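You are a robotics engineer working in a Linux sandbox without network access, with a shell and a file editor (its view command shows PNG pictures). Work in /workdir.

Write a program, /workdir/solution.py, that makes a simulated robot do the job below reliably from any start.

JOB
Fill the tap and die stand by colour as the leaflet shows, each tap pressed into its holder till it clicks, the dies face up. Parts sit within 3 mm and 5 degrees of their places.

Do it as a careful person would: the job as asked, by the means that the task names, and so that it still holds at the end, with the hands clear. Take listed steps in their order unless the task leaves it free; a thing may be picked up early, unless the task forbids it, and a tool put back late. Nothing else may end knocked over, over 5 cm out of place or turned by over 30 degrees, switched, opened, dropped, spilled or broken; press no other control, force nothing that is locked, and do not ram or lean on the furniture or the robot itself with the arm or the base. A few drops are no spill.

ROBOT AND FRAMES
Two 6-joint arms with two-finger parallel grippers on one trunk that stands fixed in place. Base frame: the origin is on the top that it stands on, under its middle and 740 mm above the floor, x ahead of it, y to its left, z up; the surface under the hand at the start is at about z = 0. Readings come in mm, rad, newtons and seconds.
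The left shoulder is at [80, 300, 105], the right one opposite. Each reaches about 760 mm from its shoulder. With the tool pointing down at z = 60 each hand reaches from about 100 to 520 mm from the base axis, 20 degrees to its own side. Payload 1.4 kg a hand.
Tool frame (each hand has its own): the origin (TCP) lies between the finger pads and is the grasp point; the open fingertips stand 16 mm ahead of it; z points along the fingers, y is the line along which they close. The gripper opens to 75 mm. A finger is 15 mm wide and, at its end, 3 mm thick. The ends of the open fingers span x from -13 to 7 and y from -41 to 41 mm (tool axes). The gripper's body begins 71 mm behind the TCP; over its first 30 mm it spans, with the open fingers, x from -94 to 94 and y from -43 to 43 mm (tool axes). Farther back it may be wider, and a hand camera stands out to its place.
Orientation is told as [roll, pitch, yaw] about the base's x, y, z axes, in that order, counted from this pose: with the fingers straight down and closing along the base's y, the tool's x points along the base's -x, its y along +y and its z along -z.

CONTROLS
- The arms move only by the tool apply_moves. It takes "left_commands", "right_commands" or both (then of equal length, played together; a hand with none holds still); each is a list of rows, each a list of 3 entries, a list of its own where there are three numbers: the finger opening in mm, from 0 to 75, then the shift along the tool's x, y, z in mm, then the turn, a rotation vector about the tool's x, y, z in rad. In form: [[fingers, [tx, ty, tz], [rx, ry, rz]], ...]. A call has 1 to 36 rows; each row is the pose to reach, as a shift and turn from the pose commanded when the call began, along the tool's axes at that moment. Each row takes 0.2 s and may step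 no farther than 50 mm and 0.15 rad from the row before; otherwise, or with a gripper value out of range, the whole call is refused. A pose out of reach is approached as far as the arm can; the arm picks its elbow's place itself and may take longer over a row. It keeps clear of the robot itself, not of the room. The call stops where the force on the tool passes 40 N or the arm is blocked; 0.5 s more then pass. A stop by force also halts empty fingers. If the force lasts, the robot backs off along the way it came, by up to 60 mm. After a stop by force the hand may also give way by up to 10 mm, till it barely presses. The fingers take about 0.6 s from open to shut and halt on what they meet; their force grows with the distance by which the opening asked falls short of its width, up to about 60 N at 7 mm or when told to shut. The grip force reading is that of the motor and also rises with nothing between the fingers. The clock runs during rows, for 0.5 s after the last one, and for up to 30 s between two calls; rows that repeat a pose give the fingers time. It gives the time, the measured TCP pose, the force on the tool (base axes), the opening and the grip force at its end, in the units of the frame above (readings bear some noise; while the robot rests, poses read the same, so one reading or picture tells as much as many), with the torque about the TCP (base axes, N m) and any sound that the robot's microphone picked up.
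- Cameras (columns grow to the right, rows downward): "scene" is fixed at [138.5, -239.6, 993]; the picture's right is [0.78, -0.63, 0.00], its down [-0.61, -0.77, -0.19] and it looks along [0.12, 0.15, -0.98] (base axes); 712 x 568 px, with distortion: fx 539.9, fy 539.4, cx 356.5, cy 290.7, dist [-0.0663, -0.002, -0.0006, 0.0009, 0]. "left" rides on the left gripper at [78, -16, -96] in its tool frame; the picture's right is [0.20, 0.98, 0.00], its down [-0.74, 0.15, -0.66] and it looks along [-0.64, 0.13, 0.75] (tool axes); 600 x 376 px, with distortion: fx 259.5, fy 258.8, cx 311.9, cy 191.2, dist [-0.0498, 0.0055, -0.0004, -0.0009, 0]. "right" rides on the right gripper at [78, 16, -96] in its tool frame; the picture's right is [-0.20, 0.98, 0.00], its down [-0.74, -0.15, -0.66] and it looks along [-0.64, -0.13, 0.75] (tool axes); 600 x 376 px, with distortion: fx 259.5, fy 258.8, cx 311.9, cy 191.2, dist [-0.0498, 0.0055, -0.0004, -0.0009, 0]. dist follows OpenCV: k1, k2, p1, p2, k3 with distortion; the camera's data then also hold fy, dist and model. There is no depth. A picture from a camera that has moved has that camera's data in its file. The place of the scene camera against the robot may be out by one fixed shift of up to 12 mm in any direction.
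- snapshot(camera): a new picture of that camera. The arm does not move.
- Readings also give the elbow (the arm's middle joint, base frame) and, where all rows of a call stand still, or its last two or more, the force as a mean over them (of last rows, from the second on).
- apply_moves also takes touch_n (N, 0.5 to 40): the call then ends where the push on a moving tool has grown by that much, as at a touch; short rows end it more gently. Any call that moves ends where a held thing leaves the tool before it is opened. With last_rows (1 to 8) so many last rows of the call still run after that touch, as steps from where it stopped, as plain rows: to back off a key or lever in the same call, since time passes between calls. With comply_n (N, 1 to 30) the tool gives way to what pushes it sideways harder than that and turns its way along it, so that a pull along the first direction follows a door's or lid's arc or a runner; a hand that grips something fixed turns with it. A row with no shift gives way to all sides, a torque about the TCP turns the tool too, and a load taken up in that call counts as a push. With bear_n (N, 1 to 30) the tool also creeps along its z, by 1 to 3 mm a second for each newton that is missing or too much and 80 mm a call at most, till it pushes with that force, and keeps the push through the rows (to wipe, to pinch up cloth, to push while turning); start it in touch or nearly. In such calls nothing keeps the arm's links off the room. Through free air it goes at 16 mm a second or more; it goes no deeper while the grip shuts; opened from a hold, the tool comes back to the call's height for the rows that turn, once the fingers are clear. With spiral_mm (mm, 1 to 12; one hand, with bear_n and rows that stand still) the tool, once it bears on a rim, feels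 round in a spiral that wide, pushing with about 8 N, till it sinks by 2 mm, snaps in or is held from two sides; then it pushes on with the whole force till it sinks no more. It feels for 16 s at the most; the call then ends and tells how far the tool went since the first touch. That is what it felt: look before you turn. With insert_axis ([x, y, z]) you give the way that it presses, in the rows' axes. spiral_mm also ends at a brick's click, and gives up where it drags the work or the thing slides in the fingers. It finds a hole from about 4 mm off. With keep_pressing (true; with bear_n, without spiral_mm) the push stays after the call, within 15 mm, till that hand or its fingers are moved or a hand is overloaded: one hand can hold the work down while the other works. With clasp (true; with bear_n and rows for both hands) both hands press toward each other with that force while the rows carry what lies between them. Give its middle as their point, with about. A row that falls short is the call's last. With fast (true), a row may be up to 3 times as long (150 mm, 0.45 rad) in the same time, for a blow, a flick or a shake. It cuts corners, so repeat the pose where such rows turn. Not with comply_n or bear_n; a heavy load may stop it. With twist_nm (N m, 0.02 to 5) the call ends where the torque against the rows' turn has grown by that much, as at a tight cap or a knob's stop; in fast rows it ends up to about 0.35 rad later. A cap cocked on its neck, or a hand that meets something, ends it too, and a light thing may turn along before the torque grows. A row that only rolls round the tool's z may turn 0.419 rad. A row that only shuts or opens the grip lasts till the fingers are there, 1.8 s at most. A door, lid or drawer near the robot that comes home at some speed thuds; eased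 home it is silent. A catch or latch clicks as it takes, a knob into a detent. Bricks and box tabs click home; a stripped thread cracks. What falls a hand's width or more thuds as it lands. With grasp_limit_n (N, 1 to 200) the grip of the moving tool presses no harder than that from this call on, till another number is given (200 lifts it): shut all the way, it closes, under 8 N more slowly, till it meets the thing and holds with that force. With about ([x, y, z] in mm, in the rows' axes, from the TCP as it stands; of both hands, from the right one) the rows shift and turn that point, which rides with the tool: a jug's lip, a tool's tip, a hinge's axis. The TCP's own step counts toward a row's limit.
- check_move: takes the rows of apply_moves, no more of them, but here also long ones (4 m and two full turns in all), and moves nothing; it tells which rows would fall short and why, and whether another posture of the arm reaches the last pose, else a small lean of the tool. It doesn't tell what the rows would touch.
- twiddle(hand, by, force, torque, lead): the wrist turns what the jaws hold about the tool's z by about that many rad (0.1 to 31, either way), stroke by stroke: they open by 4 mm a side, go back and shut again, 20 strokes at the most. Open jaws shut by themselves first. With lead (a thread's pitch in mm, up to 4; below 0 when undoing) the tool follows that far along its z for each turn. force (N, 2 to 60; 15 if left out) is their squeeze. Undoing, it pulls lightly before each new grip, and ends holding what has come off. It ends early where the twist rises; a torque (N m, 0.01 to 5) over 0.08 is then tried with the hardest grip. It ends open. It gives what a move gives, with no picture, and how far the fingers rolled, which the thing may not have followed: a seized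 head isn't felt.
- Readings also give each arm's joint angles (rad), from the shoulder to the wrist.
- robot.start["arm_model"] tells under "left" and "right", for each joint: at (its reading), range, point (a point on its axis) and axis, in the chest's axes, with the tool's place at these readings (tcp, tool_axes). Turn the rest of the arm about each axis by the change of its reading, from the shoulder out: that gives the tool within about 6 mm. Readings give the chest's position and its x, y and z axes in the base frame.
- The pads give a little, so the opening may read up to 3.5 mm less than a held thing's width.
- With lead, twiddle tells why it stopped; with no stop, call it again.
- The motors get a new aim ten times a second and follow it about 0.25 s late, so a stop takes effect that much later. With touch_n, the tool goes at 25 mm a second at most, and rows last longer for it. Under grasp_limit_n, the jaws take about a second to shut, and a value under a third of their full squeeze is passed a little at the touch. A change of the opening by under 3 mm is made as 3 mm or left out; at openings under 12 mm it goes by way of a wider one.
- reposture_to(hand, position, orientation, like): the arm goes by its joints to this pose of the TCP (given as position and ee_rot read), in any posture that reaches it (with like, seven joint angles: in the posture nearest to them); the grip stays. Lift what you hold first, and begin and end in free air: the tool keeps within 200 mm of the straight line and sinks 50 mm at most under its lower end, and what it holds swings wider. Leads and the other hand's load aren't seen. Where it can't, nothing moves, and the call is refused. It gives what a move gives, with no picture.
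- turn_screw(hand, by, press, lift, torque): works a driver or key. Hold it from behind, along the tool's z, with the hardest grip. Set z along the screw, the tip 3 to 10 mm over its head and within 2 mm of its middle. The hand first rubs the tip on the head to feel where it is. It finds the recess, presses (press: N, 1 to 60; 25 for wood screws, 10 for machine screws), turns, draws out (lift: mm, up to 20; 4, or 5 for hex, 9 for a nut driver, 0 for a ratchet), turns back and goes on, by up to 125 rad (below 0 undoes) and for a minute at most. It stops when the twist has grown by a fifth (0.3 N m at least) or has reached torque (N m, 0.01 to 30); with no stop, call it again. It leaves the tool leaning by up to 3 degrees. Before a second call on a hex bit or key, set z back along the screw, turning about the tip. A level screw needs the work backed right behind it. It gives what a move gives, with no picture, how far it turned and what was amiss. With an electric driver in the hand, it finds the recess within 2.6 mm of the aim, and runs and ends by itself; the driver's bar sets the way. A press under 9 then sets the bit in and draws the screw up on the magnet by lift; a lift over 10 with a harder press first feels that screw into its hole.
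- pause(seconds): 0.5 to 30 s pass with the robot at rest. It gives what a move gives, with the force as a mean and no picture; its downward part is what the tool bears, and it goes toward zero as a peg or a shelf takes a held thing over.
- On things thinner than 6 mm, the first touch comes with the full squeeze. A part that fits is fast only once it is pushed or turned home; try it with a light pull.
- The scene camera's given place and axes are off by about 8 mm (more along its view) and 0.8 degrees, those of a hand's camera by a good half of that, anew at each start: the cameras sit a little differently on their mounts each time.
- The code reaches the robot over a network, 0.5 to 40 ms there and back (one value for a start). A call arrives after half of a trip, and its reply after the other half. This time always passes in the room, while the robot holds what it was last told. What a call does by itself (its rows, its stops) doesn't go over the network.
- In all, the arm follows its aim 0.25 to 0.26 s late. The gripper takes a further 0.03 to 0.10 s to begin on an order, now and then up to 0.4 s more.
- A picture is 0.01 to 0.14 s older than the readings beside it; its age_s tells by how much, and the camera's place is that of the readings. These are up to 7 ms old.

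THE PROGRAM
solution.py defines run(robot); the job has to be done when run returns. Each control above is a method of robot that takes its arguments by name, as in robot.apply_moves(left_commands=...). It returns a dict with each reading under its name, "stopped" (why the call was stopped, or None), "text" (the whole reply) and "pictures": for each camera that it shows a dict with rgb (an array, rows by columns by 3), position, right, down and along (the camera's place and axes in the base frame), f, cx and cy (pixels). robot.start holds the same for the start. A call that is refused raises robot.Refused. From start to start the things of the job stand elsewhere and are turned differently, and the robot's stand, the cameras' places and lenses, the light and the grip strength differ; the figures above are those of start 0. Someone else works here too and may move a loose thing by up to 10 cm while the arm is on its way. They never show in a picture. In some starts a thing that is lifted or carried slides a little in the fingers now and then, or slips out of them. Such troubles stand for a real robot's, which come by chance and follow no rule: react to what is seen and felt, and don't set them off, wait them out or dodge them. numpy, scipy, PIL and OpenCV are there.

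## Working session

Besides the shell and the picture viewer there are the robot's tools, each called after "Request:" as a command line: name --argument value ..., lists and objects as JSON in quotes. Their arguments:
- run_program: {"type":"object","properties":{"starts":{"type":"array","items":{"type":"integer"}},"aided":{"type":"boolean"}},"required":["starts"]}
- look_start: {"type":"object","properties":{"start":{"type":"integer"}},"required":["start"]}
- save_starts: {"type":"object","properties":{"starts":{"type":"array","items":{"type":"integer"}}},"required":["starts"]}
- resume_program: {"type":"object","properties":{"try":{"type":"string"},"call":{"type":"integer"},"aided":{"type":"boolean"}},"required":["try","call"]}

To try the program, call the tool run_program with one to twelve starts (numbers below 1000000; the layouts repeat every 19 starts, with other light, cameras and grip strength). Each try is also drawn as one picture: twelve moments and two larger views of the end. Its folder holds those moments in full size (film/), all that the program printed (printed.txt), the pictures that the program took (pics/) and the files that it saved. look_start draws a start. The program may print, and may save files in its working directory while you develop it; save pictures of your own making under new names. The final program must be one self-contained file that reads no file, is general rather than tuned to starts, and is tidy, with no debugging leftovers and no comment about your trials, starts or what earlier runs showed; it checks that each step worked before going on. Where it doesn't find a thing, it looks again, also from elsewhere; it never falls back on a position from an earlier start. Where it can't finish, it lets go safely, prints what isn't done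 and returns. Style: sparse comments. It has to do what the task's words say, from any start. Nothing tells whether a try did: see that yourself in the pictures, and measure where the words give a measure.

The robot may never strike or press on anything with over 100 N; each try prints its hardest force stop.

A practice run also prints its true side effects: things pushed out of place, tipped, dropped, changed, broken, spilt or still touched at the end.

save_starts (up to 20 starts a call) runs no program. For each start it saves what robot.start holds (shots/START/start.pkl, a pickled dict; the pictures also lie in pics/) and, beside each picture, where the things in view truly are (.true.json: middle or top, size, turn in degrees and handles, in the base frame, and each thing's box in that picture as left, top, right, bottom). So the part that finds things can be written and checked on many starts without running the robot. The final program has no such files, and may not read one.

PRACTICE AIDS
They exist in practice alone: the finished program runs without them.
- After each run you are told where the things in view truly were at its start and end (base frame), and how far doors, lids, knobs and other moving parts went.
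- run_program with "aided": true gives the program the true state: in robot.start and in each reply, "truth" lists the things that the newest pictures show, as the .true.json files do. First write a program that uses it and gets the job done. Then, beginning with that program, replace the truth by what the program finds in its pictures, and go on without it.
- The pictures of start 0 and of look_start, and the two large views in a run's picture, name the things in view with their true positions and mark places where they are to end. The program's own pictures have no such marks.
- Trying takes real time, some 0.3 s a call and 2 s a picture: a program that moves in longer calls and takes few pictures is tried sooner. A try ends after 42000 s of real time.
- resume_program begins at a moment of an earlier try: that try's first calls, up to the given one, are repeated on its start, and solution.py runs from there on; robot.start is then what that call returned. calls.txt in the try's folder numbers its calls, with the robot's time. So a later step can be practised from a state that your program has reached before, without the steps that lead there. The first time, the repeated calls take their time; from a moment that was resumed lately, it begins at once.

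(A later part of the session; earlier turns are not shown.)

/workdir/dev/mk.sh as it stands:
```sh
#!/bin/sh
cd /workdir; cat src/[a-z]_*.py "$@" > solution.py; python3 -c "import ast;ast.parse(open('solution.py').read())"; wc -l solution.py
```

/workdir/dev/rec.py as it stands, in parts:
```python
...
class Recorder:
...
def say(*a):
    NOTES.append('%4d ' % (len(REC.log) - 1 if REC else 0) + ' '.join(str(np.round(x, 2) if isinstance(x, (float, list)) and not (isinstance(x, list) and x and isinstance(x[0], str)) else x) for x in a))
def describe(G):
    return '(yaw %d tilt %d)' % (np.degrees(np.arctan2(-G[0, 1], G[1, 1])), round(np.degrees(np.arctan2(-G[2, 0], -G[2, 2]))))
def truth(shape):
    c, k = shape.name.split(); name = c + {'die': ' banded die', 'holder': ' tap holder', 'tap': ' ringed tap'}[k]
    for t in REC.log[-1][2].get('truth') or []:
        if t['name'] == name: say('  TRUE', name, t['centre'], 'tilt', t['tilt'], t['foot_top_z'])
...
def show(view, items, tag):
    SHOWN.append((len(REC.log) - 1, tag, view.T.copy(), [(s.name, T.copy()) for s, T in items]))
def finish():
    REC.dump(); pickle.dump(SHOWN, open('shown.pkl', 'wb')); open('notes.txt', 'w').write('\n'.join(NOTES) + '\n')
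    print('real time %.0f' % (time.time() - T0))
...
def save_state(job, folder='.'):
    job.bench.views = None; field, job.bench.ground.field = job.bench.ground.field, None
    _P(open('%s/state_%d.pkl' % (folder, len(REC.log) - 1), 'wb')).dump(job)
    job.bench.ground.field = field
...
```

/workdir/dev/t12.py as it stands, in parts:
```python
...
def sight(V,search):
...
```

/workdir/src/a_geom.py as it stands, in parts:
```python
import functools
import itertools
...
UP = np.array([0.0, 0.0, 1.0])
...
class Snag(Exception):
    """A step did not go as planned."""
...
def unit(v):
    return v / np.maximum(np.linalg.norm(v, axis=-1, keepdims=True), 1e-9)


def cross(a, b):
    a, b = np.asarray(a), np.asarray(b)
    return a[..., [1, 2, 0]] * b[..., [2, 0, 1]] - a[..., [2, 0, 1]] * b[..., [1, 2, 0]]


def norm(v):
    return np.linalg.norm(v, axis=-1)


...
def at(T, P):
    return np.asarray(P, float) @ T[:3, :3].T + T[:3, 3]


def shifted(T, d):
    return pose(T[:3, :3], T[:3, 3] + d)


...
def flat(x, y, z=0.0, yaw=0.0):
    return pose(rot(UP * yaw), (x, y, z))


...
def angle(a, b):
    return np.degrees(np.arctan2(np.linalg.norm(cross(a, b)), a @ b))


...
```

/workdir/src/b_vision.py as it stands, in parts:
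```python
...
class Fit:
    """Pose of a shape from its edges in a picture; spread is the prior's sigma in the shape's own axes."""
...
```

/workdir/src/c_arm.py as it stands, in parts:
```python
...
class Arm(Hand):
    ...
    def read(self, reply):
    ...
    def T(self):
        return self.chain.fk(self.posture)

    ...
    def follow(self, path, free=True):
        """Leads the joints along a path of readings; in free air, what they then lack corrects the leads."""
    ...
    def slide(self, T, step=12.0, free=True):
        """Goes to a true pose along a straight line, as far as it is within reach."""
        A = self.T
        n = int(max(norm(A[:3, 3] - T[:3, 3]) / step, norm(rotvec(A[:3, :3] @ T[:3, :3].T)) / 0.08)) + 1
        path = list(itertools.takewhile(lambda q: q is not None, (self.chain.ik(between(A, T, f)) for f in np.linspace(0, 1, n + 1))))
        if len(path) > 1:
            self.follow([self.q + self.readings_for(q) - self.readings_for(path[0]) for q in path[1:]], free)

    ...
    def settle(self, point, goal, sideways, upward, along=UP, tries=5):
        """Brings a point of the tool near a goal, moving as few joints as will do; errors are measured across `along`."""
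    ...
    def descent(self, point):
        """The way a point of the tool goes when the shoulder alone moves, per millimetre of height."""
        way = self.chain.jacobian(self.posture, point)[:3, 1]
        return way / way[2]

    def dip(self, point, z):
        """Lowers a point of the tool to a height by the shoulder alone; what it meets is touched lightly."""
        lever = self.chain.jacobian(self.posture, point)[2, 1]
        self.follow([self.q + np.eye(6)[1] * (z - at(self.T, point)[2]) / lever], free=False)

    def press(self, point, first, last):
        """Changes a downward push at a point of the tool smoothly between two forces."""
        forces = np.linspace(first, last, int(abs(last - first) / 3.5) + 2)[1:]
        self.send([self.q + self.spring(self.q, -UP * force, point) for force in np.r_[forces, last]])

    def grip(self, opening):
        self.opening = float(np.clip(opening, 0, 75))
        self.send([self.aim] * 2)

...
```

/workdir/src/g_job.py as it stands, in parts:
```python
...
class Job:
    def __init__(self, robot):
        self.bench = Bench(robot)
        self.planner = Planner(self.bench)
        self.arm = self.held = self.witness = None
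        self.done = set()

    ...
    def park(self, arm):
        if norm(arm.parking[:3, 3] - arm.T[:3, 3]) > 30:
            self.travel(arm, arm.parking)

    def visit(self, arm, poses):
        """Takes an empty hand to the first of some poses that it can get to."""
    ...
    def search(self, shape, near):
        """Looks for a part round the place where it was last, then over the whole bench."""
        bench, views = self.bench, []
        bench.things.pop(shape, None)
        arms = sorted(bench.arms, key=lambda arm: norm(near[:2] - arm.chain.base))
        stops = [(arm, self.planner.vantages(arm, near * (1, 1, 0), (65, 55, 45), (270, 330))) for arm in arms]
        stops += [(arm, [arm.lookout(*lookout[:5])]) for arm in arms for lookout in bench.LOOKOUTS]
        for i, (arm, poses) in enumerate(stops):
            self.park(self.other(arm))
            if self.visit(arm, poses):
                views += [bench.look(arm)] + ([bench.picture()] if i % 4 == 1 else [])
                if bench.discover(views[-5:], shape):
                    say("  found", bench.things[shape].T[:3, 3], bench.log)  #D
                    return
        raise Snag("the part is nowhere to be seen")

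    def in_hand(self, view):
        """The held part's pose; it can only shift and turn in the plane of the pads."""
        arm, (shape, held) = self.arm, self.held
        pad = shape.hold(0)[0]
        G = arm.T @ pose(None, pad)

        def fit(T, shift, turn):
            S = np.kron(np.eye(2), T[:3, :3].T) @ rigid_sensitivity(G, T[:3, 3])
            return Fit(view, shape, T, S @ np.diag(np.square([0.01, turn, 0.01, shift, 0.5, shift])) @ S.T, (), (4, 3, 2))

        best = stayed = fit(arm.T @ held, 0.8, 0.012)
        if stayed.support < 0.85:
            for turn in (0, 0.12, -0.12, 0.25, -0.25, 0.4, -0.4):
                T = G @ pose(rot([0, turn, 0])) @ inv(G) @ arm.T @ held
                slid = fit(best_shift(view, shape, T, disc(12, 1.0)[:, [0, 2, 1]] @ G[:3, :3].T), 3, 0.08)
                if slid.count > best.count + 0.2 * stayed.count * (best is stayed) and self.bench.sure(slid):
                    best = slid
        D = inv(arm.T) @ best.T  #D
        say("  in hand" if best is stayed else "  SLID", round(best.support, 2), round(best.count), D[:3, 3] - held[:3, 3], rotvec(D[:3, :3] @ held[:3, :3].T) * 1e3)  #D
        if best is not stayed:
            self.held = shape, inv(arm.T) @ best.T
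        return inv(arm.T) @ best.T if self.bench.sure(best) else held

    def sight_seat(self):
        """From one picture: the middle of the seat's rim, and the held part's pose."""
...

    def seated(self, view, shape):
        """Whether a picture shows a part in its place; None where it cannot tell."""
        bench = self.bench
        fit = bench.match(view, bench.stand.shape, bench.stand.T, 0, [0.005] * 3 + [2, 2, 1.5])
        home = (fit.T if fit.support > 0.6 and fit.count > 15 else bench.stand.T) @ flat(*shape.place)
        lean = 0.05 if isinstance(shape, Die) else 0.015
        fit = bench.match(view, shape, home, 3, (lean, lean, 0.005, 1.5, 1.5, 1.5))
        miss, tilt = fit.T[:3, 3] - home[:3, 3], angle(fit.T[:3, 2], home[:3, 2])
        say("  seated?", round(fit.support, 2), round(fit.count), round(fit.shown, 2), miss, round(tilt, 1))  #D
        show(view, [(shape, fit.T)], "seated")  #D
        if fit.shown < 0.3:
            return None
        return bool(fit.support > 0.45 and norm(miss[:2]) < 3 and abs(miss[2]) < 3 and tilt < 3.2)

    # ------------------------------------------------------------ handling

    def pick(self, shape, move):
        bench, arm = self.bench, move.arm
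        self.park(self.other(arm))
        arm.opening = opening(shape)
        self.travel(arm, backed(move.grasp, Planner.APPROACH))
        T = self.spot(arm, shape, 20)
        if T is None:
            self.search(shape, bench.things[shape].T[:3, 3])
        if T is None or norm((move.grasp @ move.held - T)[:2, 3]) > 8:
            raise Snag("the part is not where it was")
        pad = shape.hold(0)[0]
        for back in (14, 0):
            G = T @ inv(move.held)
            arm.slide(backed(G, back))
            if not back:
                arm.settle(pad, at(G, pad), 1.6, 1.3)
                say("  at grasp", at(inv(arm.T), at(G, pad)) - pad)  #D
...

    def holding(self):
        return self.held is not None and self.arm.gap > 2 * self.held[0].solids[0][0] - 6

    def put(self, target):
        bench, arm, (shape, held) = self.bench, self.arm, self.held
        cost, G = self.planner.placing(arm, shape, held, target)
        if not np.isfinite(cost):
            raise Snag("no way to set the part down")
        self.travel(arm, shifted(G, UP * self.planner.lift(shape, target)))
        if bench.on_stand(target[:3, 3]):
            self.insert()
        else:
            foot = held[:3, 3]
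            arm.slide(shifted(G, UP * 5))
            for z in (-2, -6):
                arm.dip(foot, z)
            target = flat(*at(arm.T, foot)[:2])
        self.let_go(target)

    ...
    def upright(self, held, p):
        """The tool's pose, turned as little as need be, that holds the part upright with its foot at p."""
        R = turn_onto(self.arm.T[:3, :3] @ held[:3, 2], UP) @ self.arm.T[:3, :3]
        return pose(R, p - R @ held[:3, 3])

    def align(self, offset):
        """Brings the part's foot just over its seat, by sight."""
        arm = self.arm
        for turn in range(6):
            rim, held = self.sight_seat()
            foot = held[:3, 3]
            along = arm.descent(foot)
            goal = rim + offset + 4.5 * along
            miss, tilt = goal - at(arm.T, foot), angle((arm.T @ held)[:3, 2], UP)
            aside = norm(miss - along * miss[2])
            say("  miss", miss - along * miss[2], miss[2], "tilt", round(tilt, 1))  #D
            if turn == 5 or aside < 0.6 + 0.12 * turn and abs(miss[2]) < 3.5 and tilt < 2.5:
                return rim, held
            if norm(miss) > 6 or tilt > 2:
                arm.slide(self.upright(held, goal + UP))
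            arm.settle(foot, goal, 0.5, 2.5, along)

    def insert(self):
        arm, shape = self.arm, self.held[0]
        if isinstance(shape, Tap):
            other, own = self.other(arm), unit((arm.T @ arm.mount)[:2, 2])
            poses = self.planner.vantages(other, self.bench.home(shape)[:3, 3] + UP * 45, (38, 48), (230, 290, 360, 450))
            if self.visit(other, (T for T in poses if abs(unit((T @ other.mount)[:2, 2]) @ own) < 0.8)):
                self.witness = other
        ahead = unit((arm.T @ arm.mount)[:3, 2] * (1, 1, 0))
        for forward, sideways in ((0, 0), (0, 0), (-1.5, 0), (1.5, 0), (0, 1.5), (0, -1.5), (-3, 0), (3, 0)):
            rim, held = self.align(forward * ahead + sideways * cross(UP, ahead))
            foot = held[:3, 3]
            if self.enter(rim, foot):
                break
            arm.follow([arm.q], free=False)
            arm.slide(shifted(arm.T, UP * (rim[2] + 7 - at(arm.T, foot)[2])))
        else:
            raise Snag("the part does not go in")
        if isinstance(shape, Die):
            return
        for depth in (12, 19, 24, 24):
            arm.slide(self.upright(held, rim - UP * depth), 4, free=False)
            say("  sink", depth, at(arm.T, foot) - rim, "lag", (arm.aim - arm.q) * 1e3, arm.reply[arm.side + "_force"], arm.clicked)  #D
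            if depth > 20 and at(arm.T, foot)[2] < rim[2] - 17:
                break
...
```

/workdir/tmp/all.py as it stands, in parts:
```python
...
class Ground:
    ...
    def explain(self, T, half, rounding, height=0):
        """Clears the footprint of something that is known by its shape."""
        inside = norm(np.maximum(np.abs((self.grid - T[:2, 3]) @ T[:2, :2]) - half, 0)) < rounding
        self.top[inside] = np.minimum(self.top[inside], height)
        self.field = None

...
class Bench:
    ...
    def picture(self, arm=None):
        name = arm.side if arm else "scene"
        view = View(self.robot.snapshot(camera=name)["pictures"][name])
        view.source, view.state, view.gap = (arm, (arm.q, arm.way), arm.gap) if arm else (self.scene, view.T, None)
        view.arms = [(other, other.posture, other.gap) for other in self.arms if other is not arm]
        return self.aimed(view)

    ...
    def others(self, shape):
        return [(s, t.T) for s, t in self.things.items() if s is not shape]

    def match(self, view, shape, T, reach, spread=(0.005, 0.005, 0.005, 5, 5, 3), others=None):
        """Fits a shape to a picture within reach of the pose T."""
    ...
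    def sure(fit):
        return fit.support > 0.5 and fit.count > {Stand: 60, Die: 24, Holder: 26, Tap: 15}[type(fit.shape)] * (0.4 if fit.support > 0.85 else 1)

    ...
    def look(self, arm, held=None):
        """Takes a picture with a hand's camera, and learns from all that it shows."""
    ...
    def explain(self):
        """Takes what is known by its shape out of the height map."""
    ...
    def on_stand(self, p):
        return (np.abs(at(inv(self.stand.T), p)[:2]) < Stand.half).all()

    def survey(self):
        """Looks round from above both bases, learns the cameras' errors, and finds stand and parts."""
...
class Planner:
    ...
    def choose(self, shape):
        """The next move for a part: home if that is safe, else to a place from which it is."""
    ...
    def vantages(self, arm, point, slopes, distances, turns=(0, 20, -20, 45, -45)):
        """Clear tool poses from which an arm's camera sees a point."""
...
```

```bash
cd /workdir; python3 - <<'E'
def sub(f,a,b):
    s=open(f).read(); assert s.count(a)==1,(f,a,s.count(a)); open(f,'w').write(s.replace(a,b))
J='src/g_job.py'
sub(J,'''            return Fit(view, shape, T, S @ np.diag(np.square([0.01, turn, 0.01, shift, 0.5, shift])) @ S.T, (), (4, 3, 2))
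''','''            # A holder's black stub is left out, as it merges with the hole behind it.
            sleeve = [(Plinth, T @ flat(0, 0, -8))] * isinstance(shape, Holder)
            return Fit(view, shape, T, S @ np.diag(np.square([0.01, turn, 0.01, shift, 0.5, shift])) @ S.T, sleeve, (4, 3, 2))
''')
sub(J,'''                if slid.count > best.count + 0.2 * stayed.count * (best is stayed) and self.bench.sure(slid):''',
'''                if slid.count > max(best.count, 1.15 * stayed.count + 3) and self.bench.sure(slid):''')
s=open(J).read()
a=s.index('    def seated(self'); b=s.index('    # ------------------------------------------------------------ handling')
s=s[:a]+'''    def seated(self, view, shape):
        """Whether a picture shows a part in its place; None where it cannot tell."""
        bench = self.bench
        fit = bench.match(view, bench.stand.shape, bench.stand.T, 0, [0.005] * 3 + [2, 2, 1.5])
        home = (fit.T if fit.support > 0.6 and fit.count > 15 else bench.stand.T) @ flat(*shape.place)
        lean = 0.05 if isinstance(shape, Die) else 0.015
        fit = bench.match(view, shape, home, 3, (lean, lean, 0.005, 1.5, 1.5, 1.5))
        aside, tilt = norm(cross(fit.T[:3, 3] - home[:3, 3], unit(view.eye - home[:3, 3]))), angle(fit.T[:3, 2], home[:3, 2])
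        say("  seated?", shape.name, round(fit.support, 2), round(fit.count), round(fit.shown, 2), round(aside, 1), round(tilt, 1))  #D
        show(view, [(shape, fit.T)], "seated")  #D
        if fit.shown < 0.3:
            return None
        return bool(fit.support > 0.45 and aside < (3 if isinstance(shape, Tap) else 2.2) and tilt < 3.2)

    def verify(self, arm, shape):
        """Whether a part sits in its place; a doubtful picture is outvoted by two others."""
        votes = [self.seated(self.bench.look(arm), shape)]
        for turns in ((0, 20, -20), (45, -45, 30, -30, 0)):
            if votes == [True] or votes.count(False) == 2:
                break
            middle = at(self.bench.home(shape), UP * shape.height / 2)
            if self.visit(arm, self.planner.vantages(arm, middle, (45, 55, 38), (180, 220, 270), turns)):
                votes.append(self.seated(self.bench.look(arm), shape))
        return votes.count(True) > votes.count(False)

'''+s[b:]
a=s.index('    def holding(self'); b=s.index('    def put(self')
s=s[:a]+s[b:]
a=s.index('    def align(self')
s=s[:a]+'''    def align(self, offset):
        """Brings the part's foot just over its seat, by sight."""
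        arm = self.arm
        for turn in range(6):
            rim, held = self.sight_seat()
            foot = held[:3, 3]
            along = arm.descent(foot)
            goal = rim + offset + 4.5 * along
            miss, tilt = goal - at(arm.T, foot), angle((arm.T @ held)[:3, 2], UP)
            aside = norm(miss - along * miss[2])
            say("  miss", miss - along * miss[2], miss[2], "tilt", round(tilt, 1))  #D
            if tilt > 6:
                raise Snag("the part has turned in the fingers")
            if aside < 0.6 + 0.2 * turn and abs(miss[2]) < 3.5 and tilt < 2.5:
                return rim, held
            if norm(miss) > 6 or tilt > 2:
                arm.slide(self.upright(held, goal + UP))
            arm.settle(foot, goal, 0.5, 2.5, along)
        raise Snag("the part cannot be brought over its seat")

    def insert(self):
        arm, shape = self.arm, self.held[0]
        if isinstance(shape, Tap) and not self.witness:
            other, own = self.other(arm), unit((arm.T @ arm.mount)[:2, 2])
            poses = self.planner.vantages(other, self.bench.home(shape)[:3, 3] + UP * 45, (38, 48), (230, 290, 360, 450))
            if self.visit(other, (T for T in poses if abs(unit((T @ other.mount)[:2, 2]) @ own) < 0.8)):
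                self.witness = other
        ahead = unit((arm.T @ arm.mount)[:3, 2] * (1, 1, 0))
        arm.clicked = False
        for forward, sideways in ((0, 0), (0, 0), (-1.5, 0), (1.5, 0), (0, 1.5), (0, -1.5), (-3, 0), (3, 0)):
            rim, held = self.align(forward * ahead + sideways * cross(UP, ahead))
            foot = held[:3, 3]
            if self.enter(rim, foot) and (isinstance(shape, Die) or self.sink(rim, held)):
                return
            arm.follow([arm.q], free=False)
            arm.slide(shifted(arm.T, UP * (rim[2] + 7 - at(arm.T, foot)[2])))
        raise Snag("the part does not go in")

    def enter(self, rim, foot):
        """Lowers the part, and tells whether it went past the rim."""
        arm, shape = self.arm, self.held[0]
        enough = 2.4 if isinstance(shape, Die) else 4.5
        for z in (-5, -9, -12):
            arm.dip(foot, rim[2] + z)
            say("  lower", z, at(arm.T, foot) - rim)  #D
            if z < -5 and at(arm.T, foot)[2] < rim[2] - enough:
                return True
        if not isinstance(shape, Die):
            arm.press(foot, 0, 7)
            say("  nudge", at(arm.T, foot) - rim)  #D
        return at(arm.T, foot)[2] < rim[2] - enough - 1

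    def sink(self, rim, held):
        """Leads a holder or tap down its hole, and tells whether it got to the bottom."""
        arm, foot = self.arm, held[:3, 3]
        for depth in (12, 19, 24, 24):
            arm.slide(self.upright(held, rim - UP * depth), 4, free=False)
            say("  sink", depth, at(arm.T, foot) - rim, arm.reply[arm.side + "_force"], arm.clicked)  #D
            if depth > 20 and at(arm.T, foot)[2] < rim[2] - 16:
                return isinstance(self.held[0], Holder) or self.click(foot)
        return False

    def click(self, point):
        """Presses ever harder until the tap is heard to click."""
        arm, force = self.arm, 0
        while force < 36 and not arm.clicked:
            arm.press(point, force, max(force + 4.4, 10))
            force = max(force + 4.4, 10)
            say("  press", force, at(arm.T, point), arm.reply[arm.side + "_force"], arm.clicked)  #D
        if force:
            arm.press(point, force, 0)
        self.in_hand(self.bench.picture(arm))  #D
        return arm.clicked

    # ------------------------------------------------------------ the order of work

    def recover(self):
        """Gets the working hand out of contact, and notes a part that is lost."""
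        arm = self.arm
        if self.held and arm.gap < 3:
            self.lost = at(arm.T, self.held[1][:3, 3])
            self.held = self.witness = arm.load = None
        for arm in self.bench.arms:
            with contextlib.suppress(Snag):
                if arm is self.arm and self.held:
                    arm.slide(shifted(arm.T, UP * np.clip(70 - at(arm.T, self.held[1][:3, 3])[2], 0, 25)), 8)
                elif arm.T[2, 3] < 130 and arm.gap < 3:
                    arm.grip(30)

    def fill(self, shape):
        """Brings one part to its place, in as many moves as it takes."""
        bench = self.bench
        for attempt in range(8):
            try:
                if not self.held:
                    if shape not in bench.things and not self.search(shape, self.lost):
                        return
                    bench.explain()
                    move = self.planner.choose(shape)
                    if move is None:
                        return
                    say(shape.name, move.arm.side, describe(move.grasp), round(move.cost, 1), move.target[:3, 3])  #D
                    self.pick(shape, move)
                self.put(move.target)
                truth(shape)  #D
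                if bench.on_stand(move.target[:3, 3]):
                    if self.verify(move.arm, shape):
                        self.done.add(shape)
                        return
                    self.lost = bench.things.pop(shape).T[:3, 3]
            except Snag as snag:
                say("SNAG", snag)  #D
                truth(shape)  #D
                self.recover()

    def work(self):
        bench = self.bench
        if not bench.survey():
            return
        self.lost = bench.stand.T[:3, 3]
        for shape in bench.shapes:
            if not isinstance(shape, Tap) or bench.shapes[4 + shape.colour] in self.done:
                save_state(self)  #D
                self.fill(shape)
                if self.held:
                    return
        for arm in bench.arms:
            self.park(arm)
        print("not done:", [shape.name for shape in bench.shapes if shape not in self.done])
'''
s=s.replace('''                    say("  found", bench.things[shape].T[:3, 3], bench.log)  #D
                    return
        raise Snag("the part is nowhere to be seen")
''','''                    say("  found", bench.things[shape].T[:3, 3], bench.log)  #D
                    return True
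        return False
''')
s=s.replace('''        if T is None:
            self.search(shape, bench.things[shape].T[:3, 3])
''','''        if T is None:
            self.lost = bench.things.pop(shape).T[:3, 3]
''')
s=s.replace("self.arm = self.held = self.witness = None\n        self.done","self.arm = self.held = self.witness = self.lost = None\n        self.done")
open(J,'w').write(s)
sub('src/a_geom.py','import functools','import contextlib\nimport functools')
E
cat > dev/e10.py <<'E'


def run(robot):
    global REC
    REC = Recorder(robot)
    try:
        Job(REC).work()
    except Exception: say(traceback.format_exc()); print(traceback.format_exc())
    finish()
E
cat > dev/sum.py <<'E'
import sys,glob,re,pickle,collections
for d in sorted(glob.glob(f'/workdir/runs/{sys.argv[1]}_*')):
    try: L=open(d+'/notes.txt').read().split('\n')
    except Exception: print(d,'no notes'); continue
    print('==',d.split('/')[-1],open(d+'/printed.txt').read().strip().replace('\n',' | ')[-300:])
    out=[];cur=None
    for l in L:
        m=re.match(r'\s*(\d+) (\w+ (die|holder|tap)) (left|right) \((.*?)\) (\S+) (\[.*\])',l)
        if m: cur=dict(n=m[1],name=m[2],arm=m[4][0],g=m[5].replace('yaw ','').replace(' tilt ','/'),cost=m[6],miss=0,low=0,ev=[],f=''); out.append(cur); continue
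        if cur is None: continue
        if ' miss [' in l: cur['miss']+=1
        if 'lower -5' in l: cur['low']+=1
        if ' press ' in l: cur['f']=l.split()[2]+('c' if 'True' in l else '!')
        if 'SNAG' in l or 'SLID' in l or 'found' in l or 'REMARK' in l and 'snap' not in l: cur['ev'].append(' '.join(l.split())[:int(sys.argv[2]) if len(sys.argv)>2 else 70])
        if 'seated?' in l: cur['ev'].append('S'+'/'.join(l.split()[i] for i in(4,7,8)))
    print('; '.join(f"{c['n']} {c['name'][0]}{c['name'].split()[1][0]} {c['arm']}{c['g']} c{c['cost']} m{c['miss']} l{c['low']} {c['f']} {' '.join(c['ev'])}" for c in out))
E
sh dev/mk.sh dev/rec.py dev/e10.py
```

```text
1825 solution.py
```

Request:
run_program --starts '[200,201,202,203]' --aided true

```text
start 200: the program ran to its end; ended at 0 s after 0 calls; force stops 0; side effects: none; picture: runs/014_start200/film.png
truly, at the start (base frame, mm): yellow tap holder middle [328.0, -430.0, 23.0], turned -158.0 degrees; yellow banded die middle [526.0, -21.0, 6.0], turned 164.0 degrees; red tap holder middle [585.0, -405.0, 23.0], turned -6.0 degrees; red banded die middle [299.0, 68.0, 7.0], turned -9.0 degrees; green tap holder middle [154.0, -330.0, 23.0], turned 20.0 degrees; green banded die middle [412.0, 89.0, 9.0], turned -102.0 degrees; blue tap holder middle [446.0, -428.0, 23.0], turned -121.0 degrees; blue banded die middle [211.0, 96.0, 11.0], turned 150.0 degrees; yellow ringed tap middle [402.0, 6.0, 49.0], turned -90.0 degrees; red ringed tap middle [272.0, 6.0, 54.0], turned -90.0 degrees; green ringed tap middle [467.0, 6.0, 61.0], turned -90.0 degrees; blue ringed tap middle [337.0, 6.0, 64.0], turned -90.0 degrees; knurled nut middle [357.0, 338.0, 86.0], turned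 -90.0 degrees; chaser middle [381.0, 359.0, 45.0], turned -45.0 degrees; pipe guide middle [357.0, 383.0, 77.0], turned -90.0 degrees; die head cover middle [357.0, 383.0, 71.0], turned -90.0 degrees
truly, at the end (base frame, mm): yellow tap holder middle [328.0, -430.0, 23.0], turned -158.0 degrees; yellow banded die middle [526.0, -21.0, 6.0], turned 164.0 degrees; red tap holder middle [585.0, -405.0, 23.0], turned -6.0 degrees; red banded die middle [299.0, 68.0, 7.0], turned -9.0 degrees; green tap holder middle [154.0, -330.0, 23.0], turned 20.0 degrees; green banded die middle [412.0, 89.0, 9.0], turned -102.0 degrees; blue tap holder middle [446.0, -428.0, 23.0], turned -121.0 degrees; blue banded die middle [211.0, 96.0, 11.0], turned 150.0 degrees; yellow ringed tap middle [402.0, 6.0, 49.0], turned -90.0 degrees; red ringed tap middle [272.0, 6.0, 54.0], turned -90.0 degrees; green ringed tap middle [467.0, 6.0, 61.0], turned -90.0 degrees; blue ringed tap middle [337.0, 6.0, 64.0], turned -90.0 degrees; knurled nut middle [357.0, 338.0, 86.0], turned -90.0 degrees; chaser middle [381.0, 359.0, 45.0], turned -45.0 degrees; pipe guide middle [357.0, 383.0, 77.0], turned -90.0 degrees; die head cover middle [357.0, 383.0, 71.0], turned -90.0 degrees
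Traceback (most recent call last):
  File "solution.py", line 1823, in run
    Job(REC).work()
    ~~~~~~~~~~~~~^^
  File "solution.py", line 1756, in work
    if not bench.survey():
           ~~~~~~~~~~~~^^
  File "solution.py", line 1180, in survey
    arm.run([arm.chain.ik(arm.lookout(*lookout[:5]))])
    ~~~~~~~^^^^^^^^^^^^^^^^^^^^^^^^^^^^^^^^^^^^^^^^^^^
  File "solution.py", line 803, in run
    for q in map(self.readings_for, corners):
             ~~~^^^^^^^^^^^^^^^^^^^^^^^^^^^^
  File "solution.py", line 753, in readings_for
    return q - self.terms(q, 0) @ self.x[:13]
               ~~~~~~~~~~^^^^^^
  File "solution.py", line 669, in terms
    return np.c_[np.eye(6), np.diag(weight - (0, 4, 5, 0, 0, 0)), np.clip(weight / 0.05 - way * (1, 0, 0, 0, 0, 1), -1, 1)]
                                                                          ~~~~~~~~~~~~~~^~~~~~~~~~~~~~~~~~~~~~~~~~
ValueError: operands could not be broadcast together with shapes (6,) (0,) 

real time 0

start 201: the program ran to its end; ended at 0 s after 0 calls; force stops 0; side effects: none; picture: runs/014_start201/film.png
truly, at the start (base frame, mm): yellow tap holder middle [254.0, -361.0, 23.0], turned -48.0 degrees; yellow banded die middle [582.0, 79.0, 6.0], turned -24.0 degrees; red tap holder middle [480.0, -307.0, 23.0], turned -113.0 degrees; red banded die middle [302.0, 73.0, 7.0], turned -90.0 degrees; green tap holder middle [343.0, -440.0, 23.0], turned -101.0 degrees; green banded die middle [491.0, 96.0, 9.0], turned -64.0 degrees; blue tap holder middle [488.0, -433.0, 23.0], turned 98.0 degrees; blue banded die middle [155.0, 47.0, 11.0], turned 101.0 degrees; yellow ringed tap middle [402.0, 6.0, 49.0], turned -90.0 degrees; red ringed tap middle [272.0, 6.0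, 54.0], turned -90.0 degrees; green ringed tap middle [467.0, 6.0, 61.0], turned -90.0 degrees; blue ringed tap middle [337.0, 6.0, 64.0], turned -90.0 degrees; knurled nut middle [357.0, 338.0, 86.0], turned -90.0 degrees; pipe guide middle [357.0, 383.0, 77.0], turned -90.0 degrees; die head cover middle [357.0, 383.0, 71.0], turned -90.0 degrees; chaser middle [381.0, 407.0, 45.0], turned 45.0 degrees
truly, at the end (base frame, mm): yellow tap holder middle [254.0, -361.0, 23.0], turned -48.0 degrees; yellow banded die middle [582.0, 79.0, 6.0], turned -24.0 degrees; red tap holder middle [480.0, -307.0, 23.0], turned -113.0 degrees; red banded die middle [302.0, 73.0, 7.0], turned -90.0 degrees; green tap holder middle [343.0, -440.0, 23.0], turned -101.0 degrees; green banded die middle [491.0, 96.0, 9.0], turned -64.0 degrees; blue tap holder middle [488.0, -433.0, 23.0], turned 98.0 degrees; blue banded die middle [155.0, 47.0, 11.0], turned 101.0 degrees; yellow ringed tap middle [402.0, 6.0, 49.0], turned -90.0 degrees; red ringed tap middle [272.0, 6.0, 54.0], turned -90.0 degrees; green ringed tap middle [467.0, 6.0, 61.0], turned -90.0 degrees; blue ringed tap middle [337.0, 6.0, 64.0], turned -90.0 degrees; knurled nut middle [357.0, 338.0, 86.0], turned -90.0 degrees; pipe guide middle [357.0, 383.0, 77.0], turned -90.0 degrees; die head cover middle [357.0, 383.0, 71.0], turned -90.0 degrees; chaser middle [381.0, 407.0, 45.0], turned 45.0 degrees
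Traceback (most recent call last):
  File "solution.py", line 1823, in run
    Job(REC).work()
    ~~~~~~~~~~~~~^^
  File "solution.py", line 1756, in work
    if not bench.survey():
           ~~~~~~~~~~~~^^
  File "solution.py", line 1180, in survey
    arm.run([arm.chain.ik(arm.lookout(*lookout[:5]))])
    ~~~~~~~^^^^^^^^^^^^^^^^^^^^^^^^^^^^^^^^^^^^^^^^^^^
  File "solution.py", line 803, in run
    for q in map(self.readings_for, corners):
             ~~~^^^^^^^^^^^^^^^^^^^^^^^^^^^^
  File "solution.py", line 753, in readings_for
    return q - self.terms(q, 0) @ self.x[:13]
               ~~~~~~~~~~^^^^^^
  File "solution.py", line 669, in terms
    return np.c_[np.eye(6), np.diag(weight - (0, 4, 5, 0, 0, 0)), np.clip(weight / 0.05 - way * (1, 0, 0, 0, 0, 1), -1, 1)]
                                                                          ~~~~~~~~~~~~~~^~~~~~~~~~~~~~~~~~~~~~~~~~
ValueError: operands could not be broadcast together with shapes (6,) (0,) 

real time 0

start 202: the program ran to its end; ended at 0 s after 0 calls; force stops 0; side effects: none; picture: runs/014_start202/film.png
truly, at the start (base frame, mm): yellow tap holder middle [221.0, -611.0, 23.0], turned 133.0 degrees; yellow banded die middle [528.0, -105.0, 6.0], turned -128.0 degrees; red tap holder middle [484.0, -591.0, 23.0], turned 113.0 degrees; red banded die middle [286.0, -110.0, 7.0], turned 42.0 degrees; green tap holder middle [125.0, -453.0, 23.0], turned -135.0 degrees; green banded die middle [404.0, -111.0, 9.0], turned -94.0 degrees; blue tap holder middle [347.0, -615.0, 23.0], turned 85.0 degrees; blue banded die middle [149.0, -135.0, 11.0], turned -131.0 degrees; yellow ringed tap middle [400.0, -197.0, 49.0], turned -92.0 degrees; red ringed tap middle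 [270.0, -192.0, 54.0], turned -92.0 degrees; green ringed tap middle [465.0, -199.0, 61.0], turned -92.0 degrees; blue ringed tap middle [335.0, -194.0, 64.0], turned -92.0 degrees; knurled nut middle [357.0, 228.0, 86.0], turned -90.0 degrees; chaser middle [381.0, 207.0, 45.0], turned 45.0 degrees; pipe guide middle [357.0, 183.0, 77.0], turned -90.0 degrees; die head cover middle [357.0, 183.0, 71.0], turned -90.0 degrees
truly, at the end (base frame, mm): yellow tap holder middle [221.0, -611.0, 23.0], turned 133.0 degrees; yellow banded die middle [528.0, -105.0, 6.0], turned -128.0 degrees; red tap holder middle [484.0, -591.0, 23.0], turned 113.0 degrees; red banded die middle [286.0, -110.0, 7.0], turned 42.0 degrees; green tap holder middle [125.0, -453.0, 23.0], turned -135.0 degrees; green banded die middle [404.0, -111.0, 9.0], turned -94.0 degrees; blue tap holder middle [347.0, -615.0, 23.0], turned 85.0 degrees; blue banded die middle [149.0, -135.0, 11.0], turned -131.0 degrees; yellow ringed tap middle [400.0, -197.0, 49.0], turned -92.0 degrees; red ringed tap middle [270.0, -192.0, 54.0], turned -92.0 degrees; green ringed tap middle [465.0, -199.0, 61.0], turned -92.0 degrees; blue ringed tap middle [335.0, -194.0, 64.0], turned -92.0 degrees; knurled nut middle [357.0, 228.0, 86.0], turned -90.0 degrees; chaser middle [381.0, 207.0, 45.0], turned 45.0 degrees; pipe guide middle [357.0, 183.0, 77.0], turned -90.0 degrees; die head cover middle [357.0, 183.0, 71.0], turned -90.0 degrees
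Traceback (most recent call last):
  File "solution.py", line 1823, in run
    Job(REC).work()
    ~~~~~~~~~~~~~^^
  File "solution.py", line 1756, in work
    if not bench.survey():
           ~~~~~~~~~~~~^^
  File "solution.py", line 1180, in survey
    arm.run([arm.chain.ik(arm.lookout(*lookout[:5]))])
    ~~~~~~~^^^^^^^^^^^^^^^^^^^^^^^^^^^^^^^^^^^^^^^^^^^
  File "solution.py", line 803, in run
    for q in map(self.readings_for, corners):
             ~~~^^^^^^^^^^^^^^^^^^^^^^^^^^^^
  File "solution.py", line 753, in readings_for
    return q - self.terms(q, 0) @ self.x[:13]
               ~~~~~~~~~~^^^^^^
  File "solution.py", line 669, in terms
    return np.c_[np.eye(6), np.diag(weight - (0, 4, 5, 0, 0, 0)), np.clip(weight / 0.05 - way * (1, 0, 0, 0, 0, 1), -1, 1)]
                                                                          ~~~~~~~~~~~~~~^~~~~~~~~~~~~~~~~~~~~~~~~~
ValueError: operands could not be broadcast together with shapes (6,) (0,) 

real time 0

start 203: the program ran to its end; ended at 0 s after 0 calls; force stops 0; side effects: none; picture: runs/014_start203/film.png
truly, at the start (base frame, mm): yellow tap holder middle [334.0, -374.0, 23.0], turned 25.0 degrees; yellow banded die middle [526.0, 75.0, 6.0], turned -61.0 degrees; red tap holder middle [484.0, -220.0, 23.0], turned 6.0 degrees; red banded die middle [372.0, 81.0, 7.0], turned -126.0 degrees; green tap holder middle [245.0, -314.0, 23.0], turned 23.0 degrees; green banded die middle [448.0, 78.0, 9.0], turned -88.0 degrees; blue tap holder middle [492.0, -365.0, 23.0], turned -115.0 degrees; blue banded die middle [163.0, -25.0, 11.0], turned 43.0 degrees; yellow ringed tap middle [383.0, 9.0, 49.0], turned -89.0 degrees; red ringed tap middle [253.0, 8.0,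 54.0], turned -89.0 degrees; green ringed tap middle [448.0, 10.0, 61.0], turned -89.0 degrees; blue ringed tap middle [318.0, 8.0, 64.0], turned -89.0 degrees; knurled nut middle [357.0, 338.0, 86.0], turned -90.0 degrees; pipe guide middle [357.0, 383.0, 77.0], turned -90.0 degrees; die head cover middle [357.0, 383.0, 71.0], turned -90.0 degrees; chaser middle [381.0, 407.0, 45.0], turned 45.0 degrees
truly, at the end (base frame, mm): yellow tap holder middle [334.0, -374.0, 23.0], turned 25.0 degrees; yellow banded die middle [526.0, 75.0, 6.0], turned -61.0 degrees; red tap holder middle [484.0, -220.0, 23.0], turned 6.0 degrees; red banded die middle [372.0, 81.0, 7.0], turned -126.0 degrees; green tap holder middle [245.0, -314.0, 23.0], turned 23.0 degrees; green banded die middle [448.0, 78.0, 9.0], turned -88.0 degrees; blue tap holder middle [492.0, -365.0, 23.0], turned -115.0 degrees; blue banded die middle [163.0, -25.0, 11.0], turned 43.0 degrees; yellow ringed tap middle [383.0, 9.0, 49.0], turned -89.0 degrees; red ringed tap middle [253.0, 8.0, 54.0], turned -89.0 degrees; green ringed tap middle [448.0, 10.0, 61.0], turned -89.0 degrees; blue ringed tap middle [318.0, 8.0, 64.0], turned -89.0 degrees; knurled nut middle [357.0, 338.0, 86.0], turned -90.0 degrees; pipe guide middle [357.0, 383.0, 77.0], turned -90.0 degrees; die head cover middle [357.0, 383.0, 71.0], turned -90.0 degrees; chaser middle [381.0, 407.0, 45.0], turned 45.0 degrees
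Traceback (most recent call last):
  File "solution.py", line 1823, in run
    Job(REC).work()
    ~~~~~~~~~~~~~^^
  File "solution.py", line 1756, in work
    if not bench.survey():
           ~~~~~~~~~~~~^^
  File "solution.py", line 1180, in survey
    arm.run([arm.chain.ik(arm.lookout(*lookout[:5]))])
    ~~~~~~~^^^^^^^^^^^^^^^^^^^^^^^^^^^^^^^^^^^^^^^^^^^
  File "solution.py", line 803, in run
    for q in map(self.readings_for, corners):
             ~~~^^^^^^^^^^^^^^^^^^^^^^^^^^^^
  File "solution.py", line 753, in readings_for
    return q - self.terms(q, 0) @ self.x[:13]
               ~~~~~~~~~~^^^^^^
  File "solution.py", line 669, in terms
    return np.c_[np.eye(6), np.diag(weight - (0, 4, 5, 0, 0, 0)), np.clip(weight / 0.05 - way * (1, 0, 0, 0, 0, 1), -1, 1)]
                                                                          ~~~~~~~~~~~~~~^~~~~~~~~~~~~~~~~~~~~~~~~~
ValueError: operands could not be broadcast together with shapes (6,) (0,) 

real time 0
```

```bash
cd /workdir; sed -i 's/way \* (1, 0, 0, 0, 0, 1)/np.multiply(way, (1, 0, 0, 0, 0, 1))/' src/c_arm.py
cat > dev/smoke.py <<'E'
exec(open('/workdir/dev/lib.py').read())
run=sys.argv[1] if len(sys.argv)>1 else '013_start95'
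class Loose(Replay):
    def __getattr__(s,name):
        def call(**kw):
            key=kw.get('camera') or list(kw)[0]
            for j in range(s.i+1,min(s.i+40,len(s.log))):
                n,k,r=s.log[j]
                if n==name and (k.get('camera') or list(k)[0])==key: s.i=j; return r
            raise KeyboardInterrupt
        return call
save_state=lambda job:None
REC=Recorder(Loose(run)); t=time.time()
try: Job(REC).work()
except KeyboardInterrupt: pass
print('\n'.join(NOTES[-int(sys.argv[2]) if len(sys.argv)>2 else -6:])); print(len(REC.log),time.time()-t)
E
export OMP_NUM_THREADS=1 OPENBLAS_NUM_THREADS=1; timeout 500 python3 dev/smoke.py; python3 -m pyflakes solution.py 2>&1 | head; sh dev/mk.sh dev/rec.py dev/e10.py
```

```text
  62   lower -9 [-0.66  0.98 -3.29]
  65   TRUE yellow banded die [347. -50.  27.] tilt 0 [22. 33.]
  66   seated? yellow die 1.0 59 0.84 0.2 1.1
  66 red die right (yaw 69 tilt 20) 4.7 [ 343.47 -116.56   22.  ]
  69   spot 0.0 0 [0. 0. 0.]
  69 SNAG the part is not where it was
71 47.594789266586304
python3.13: No module named pyflakes
1825 solution.py
```

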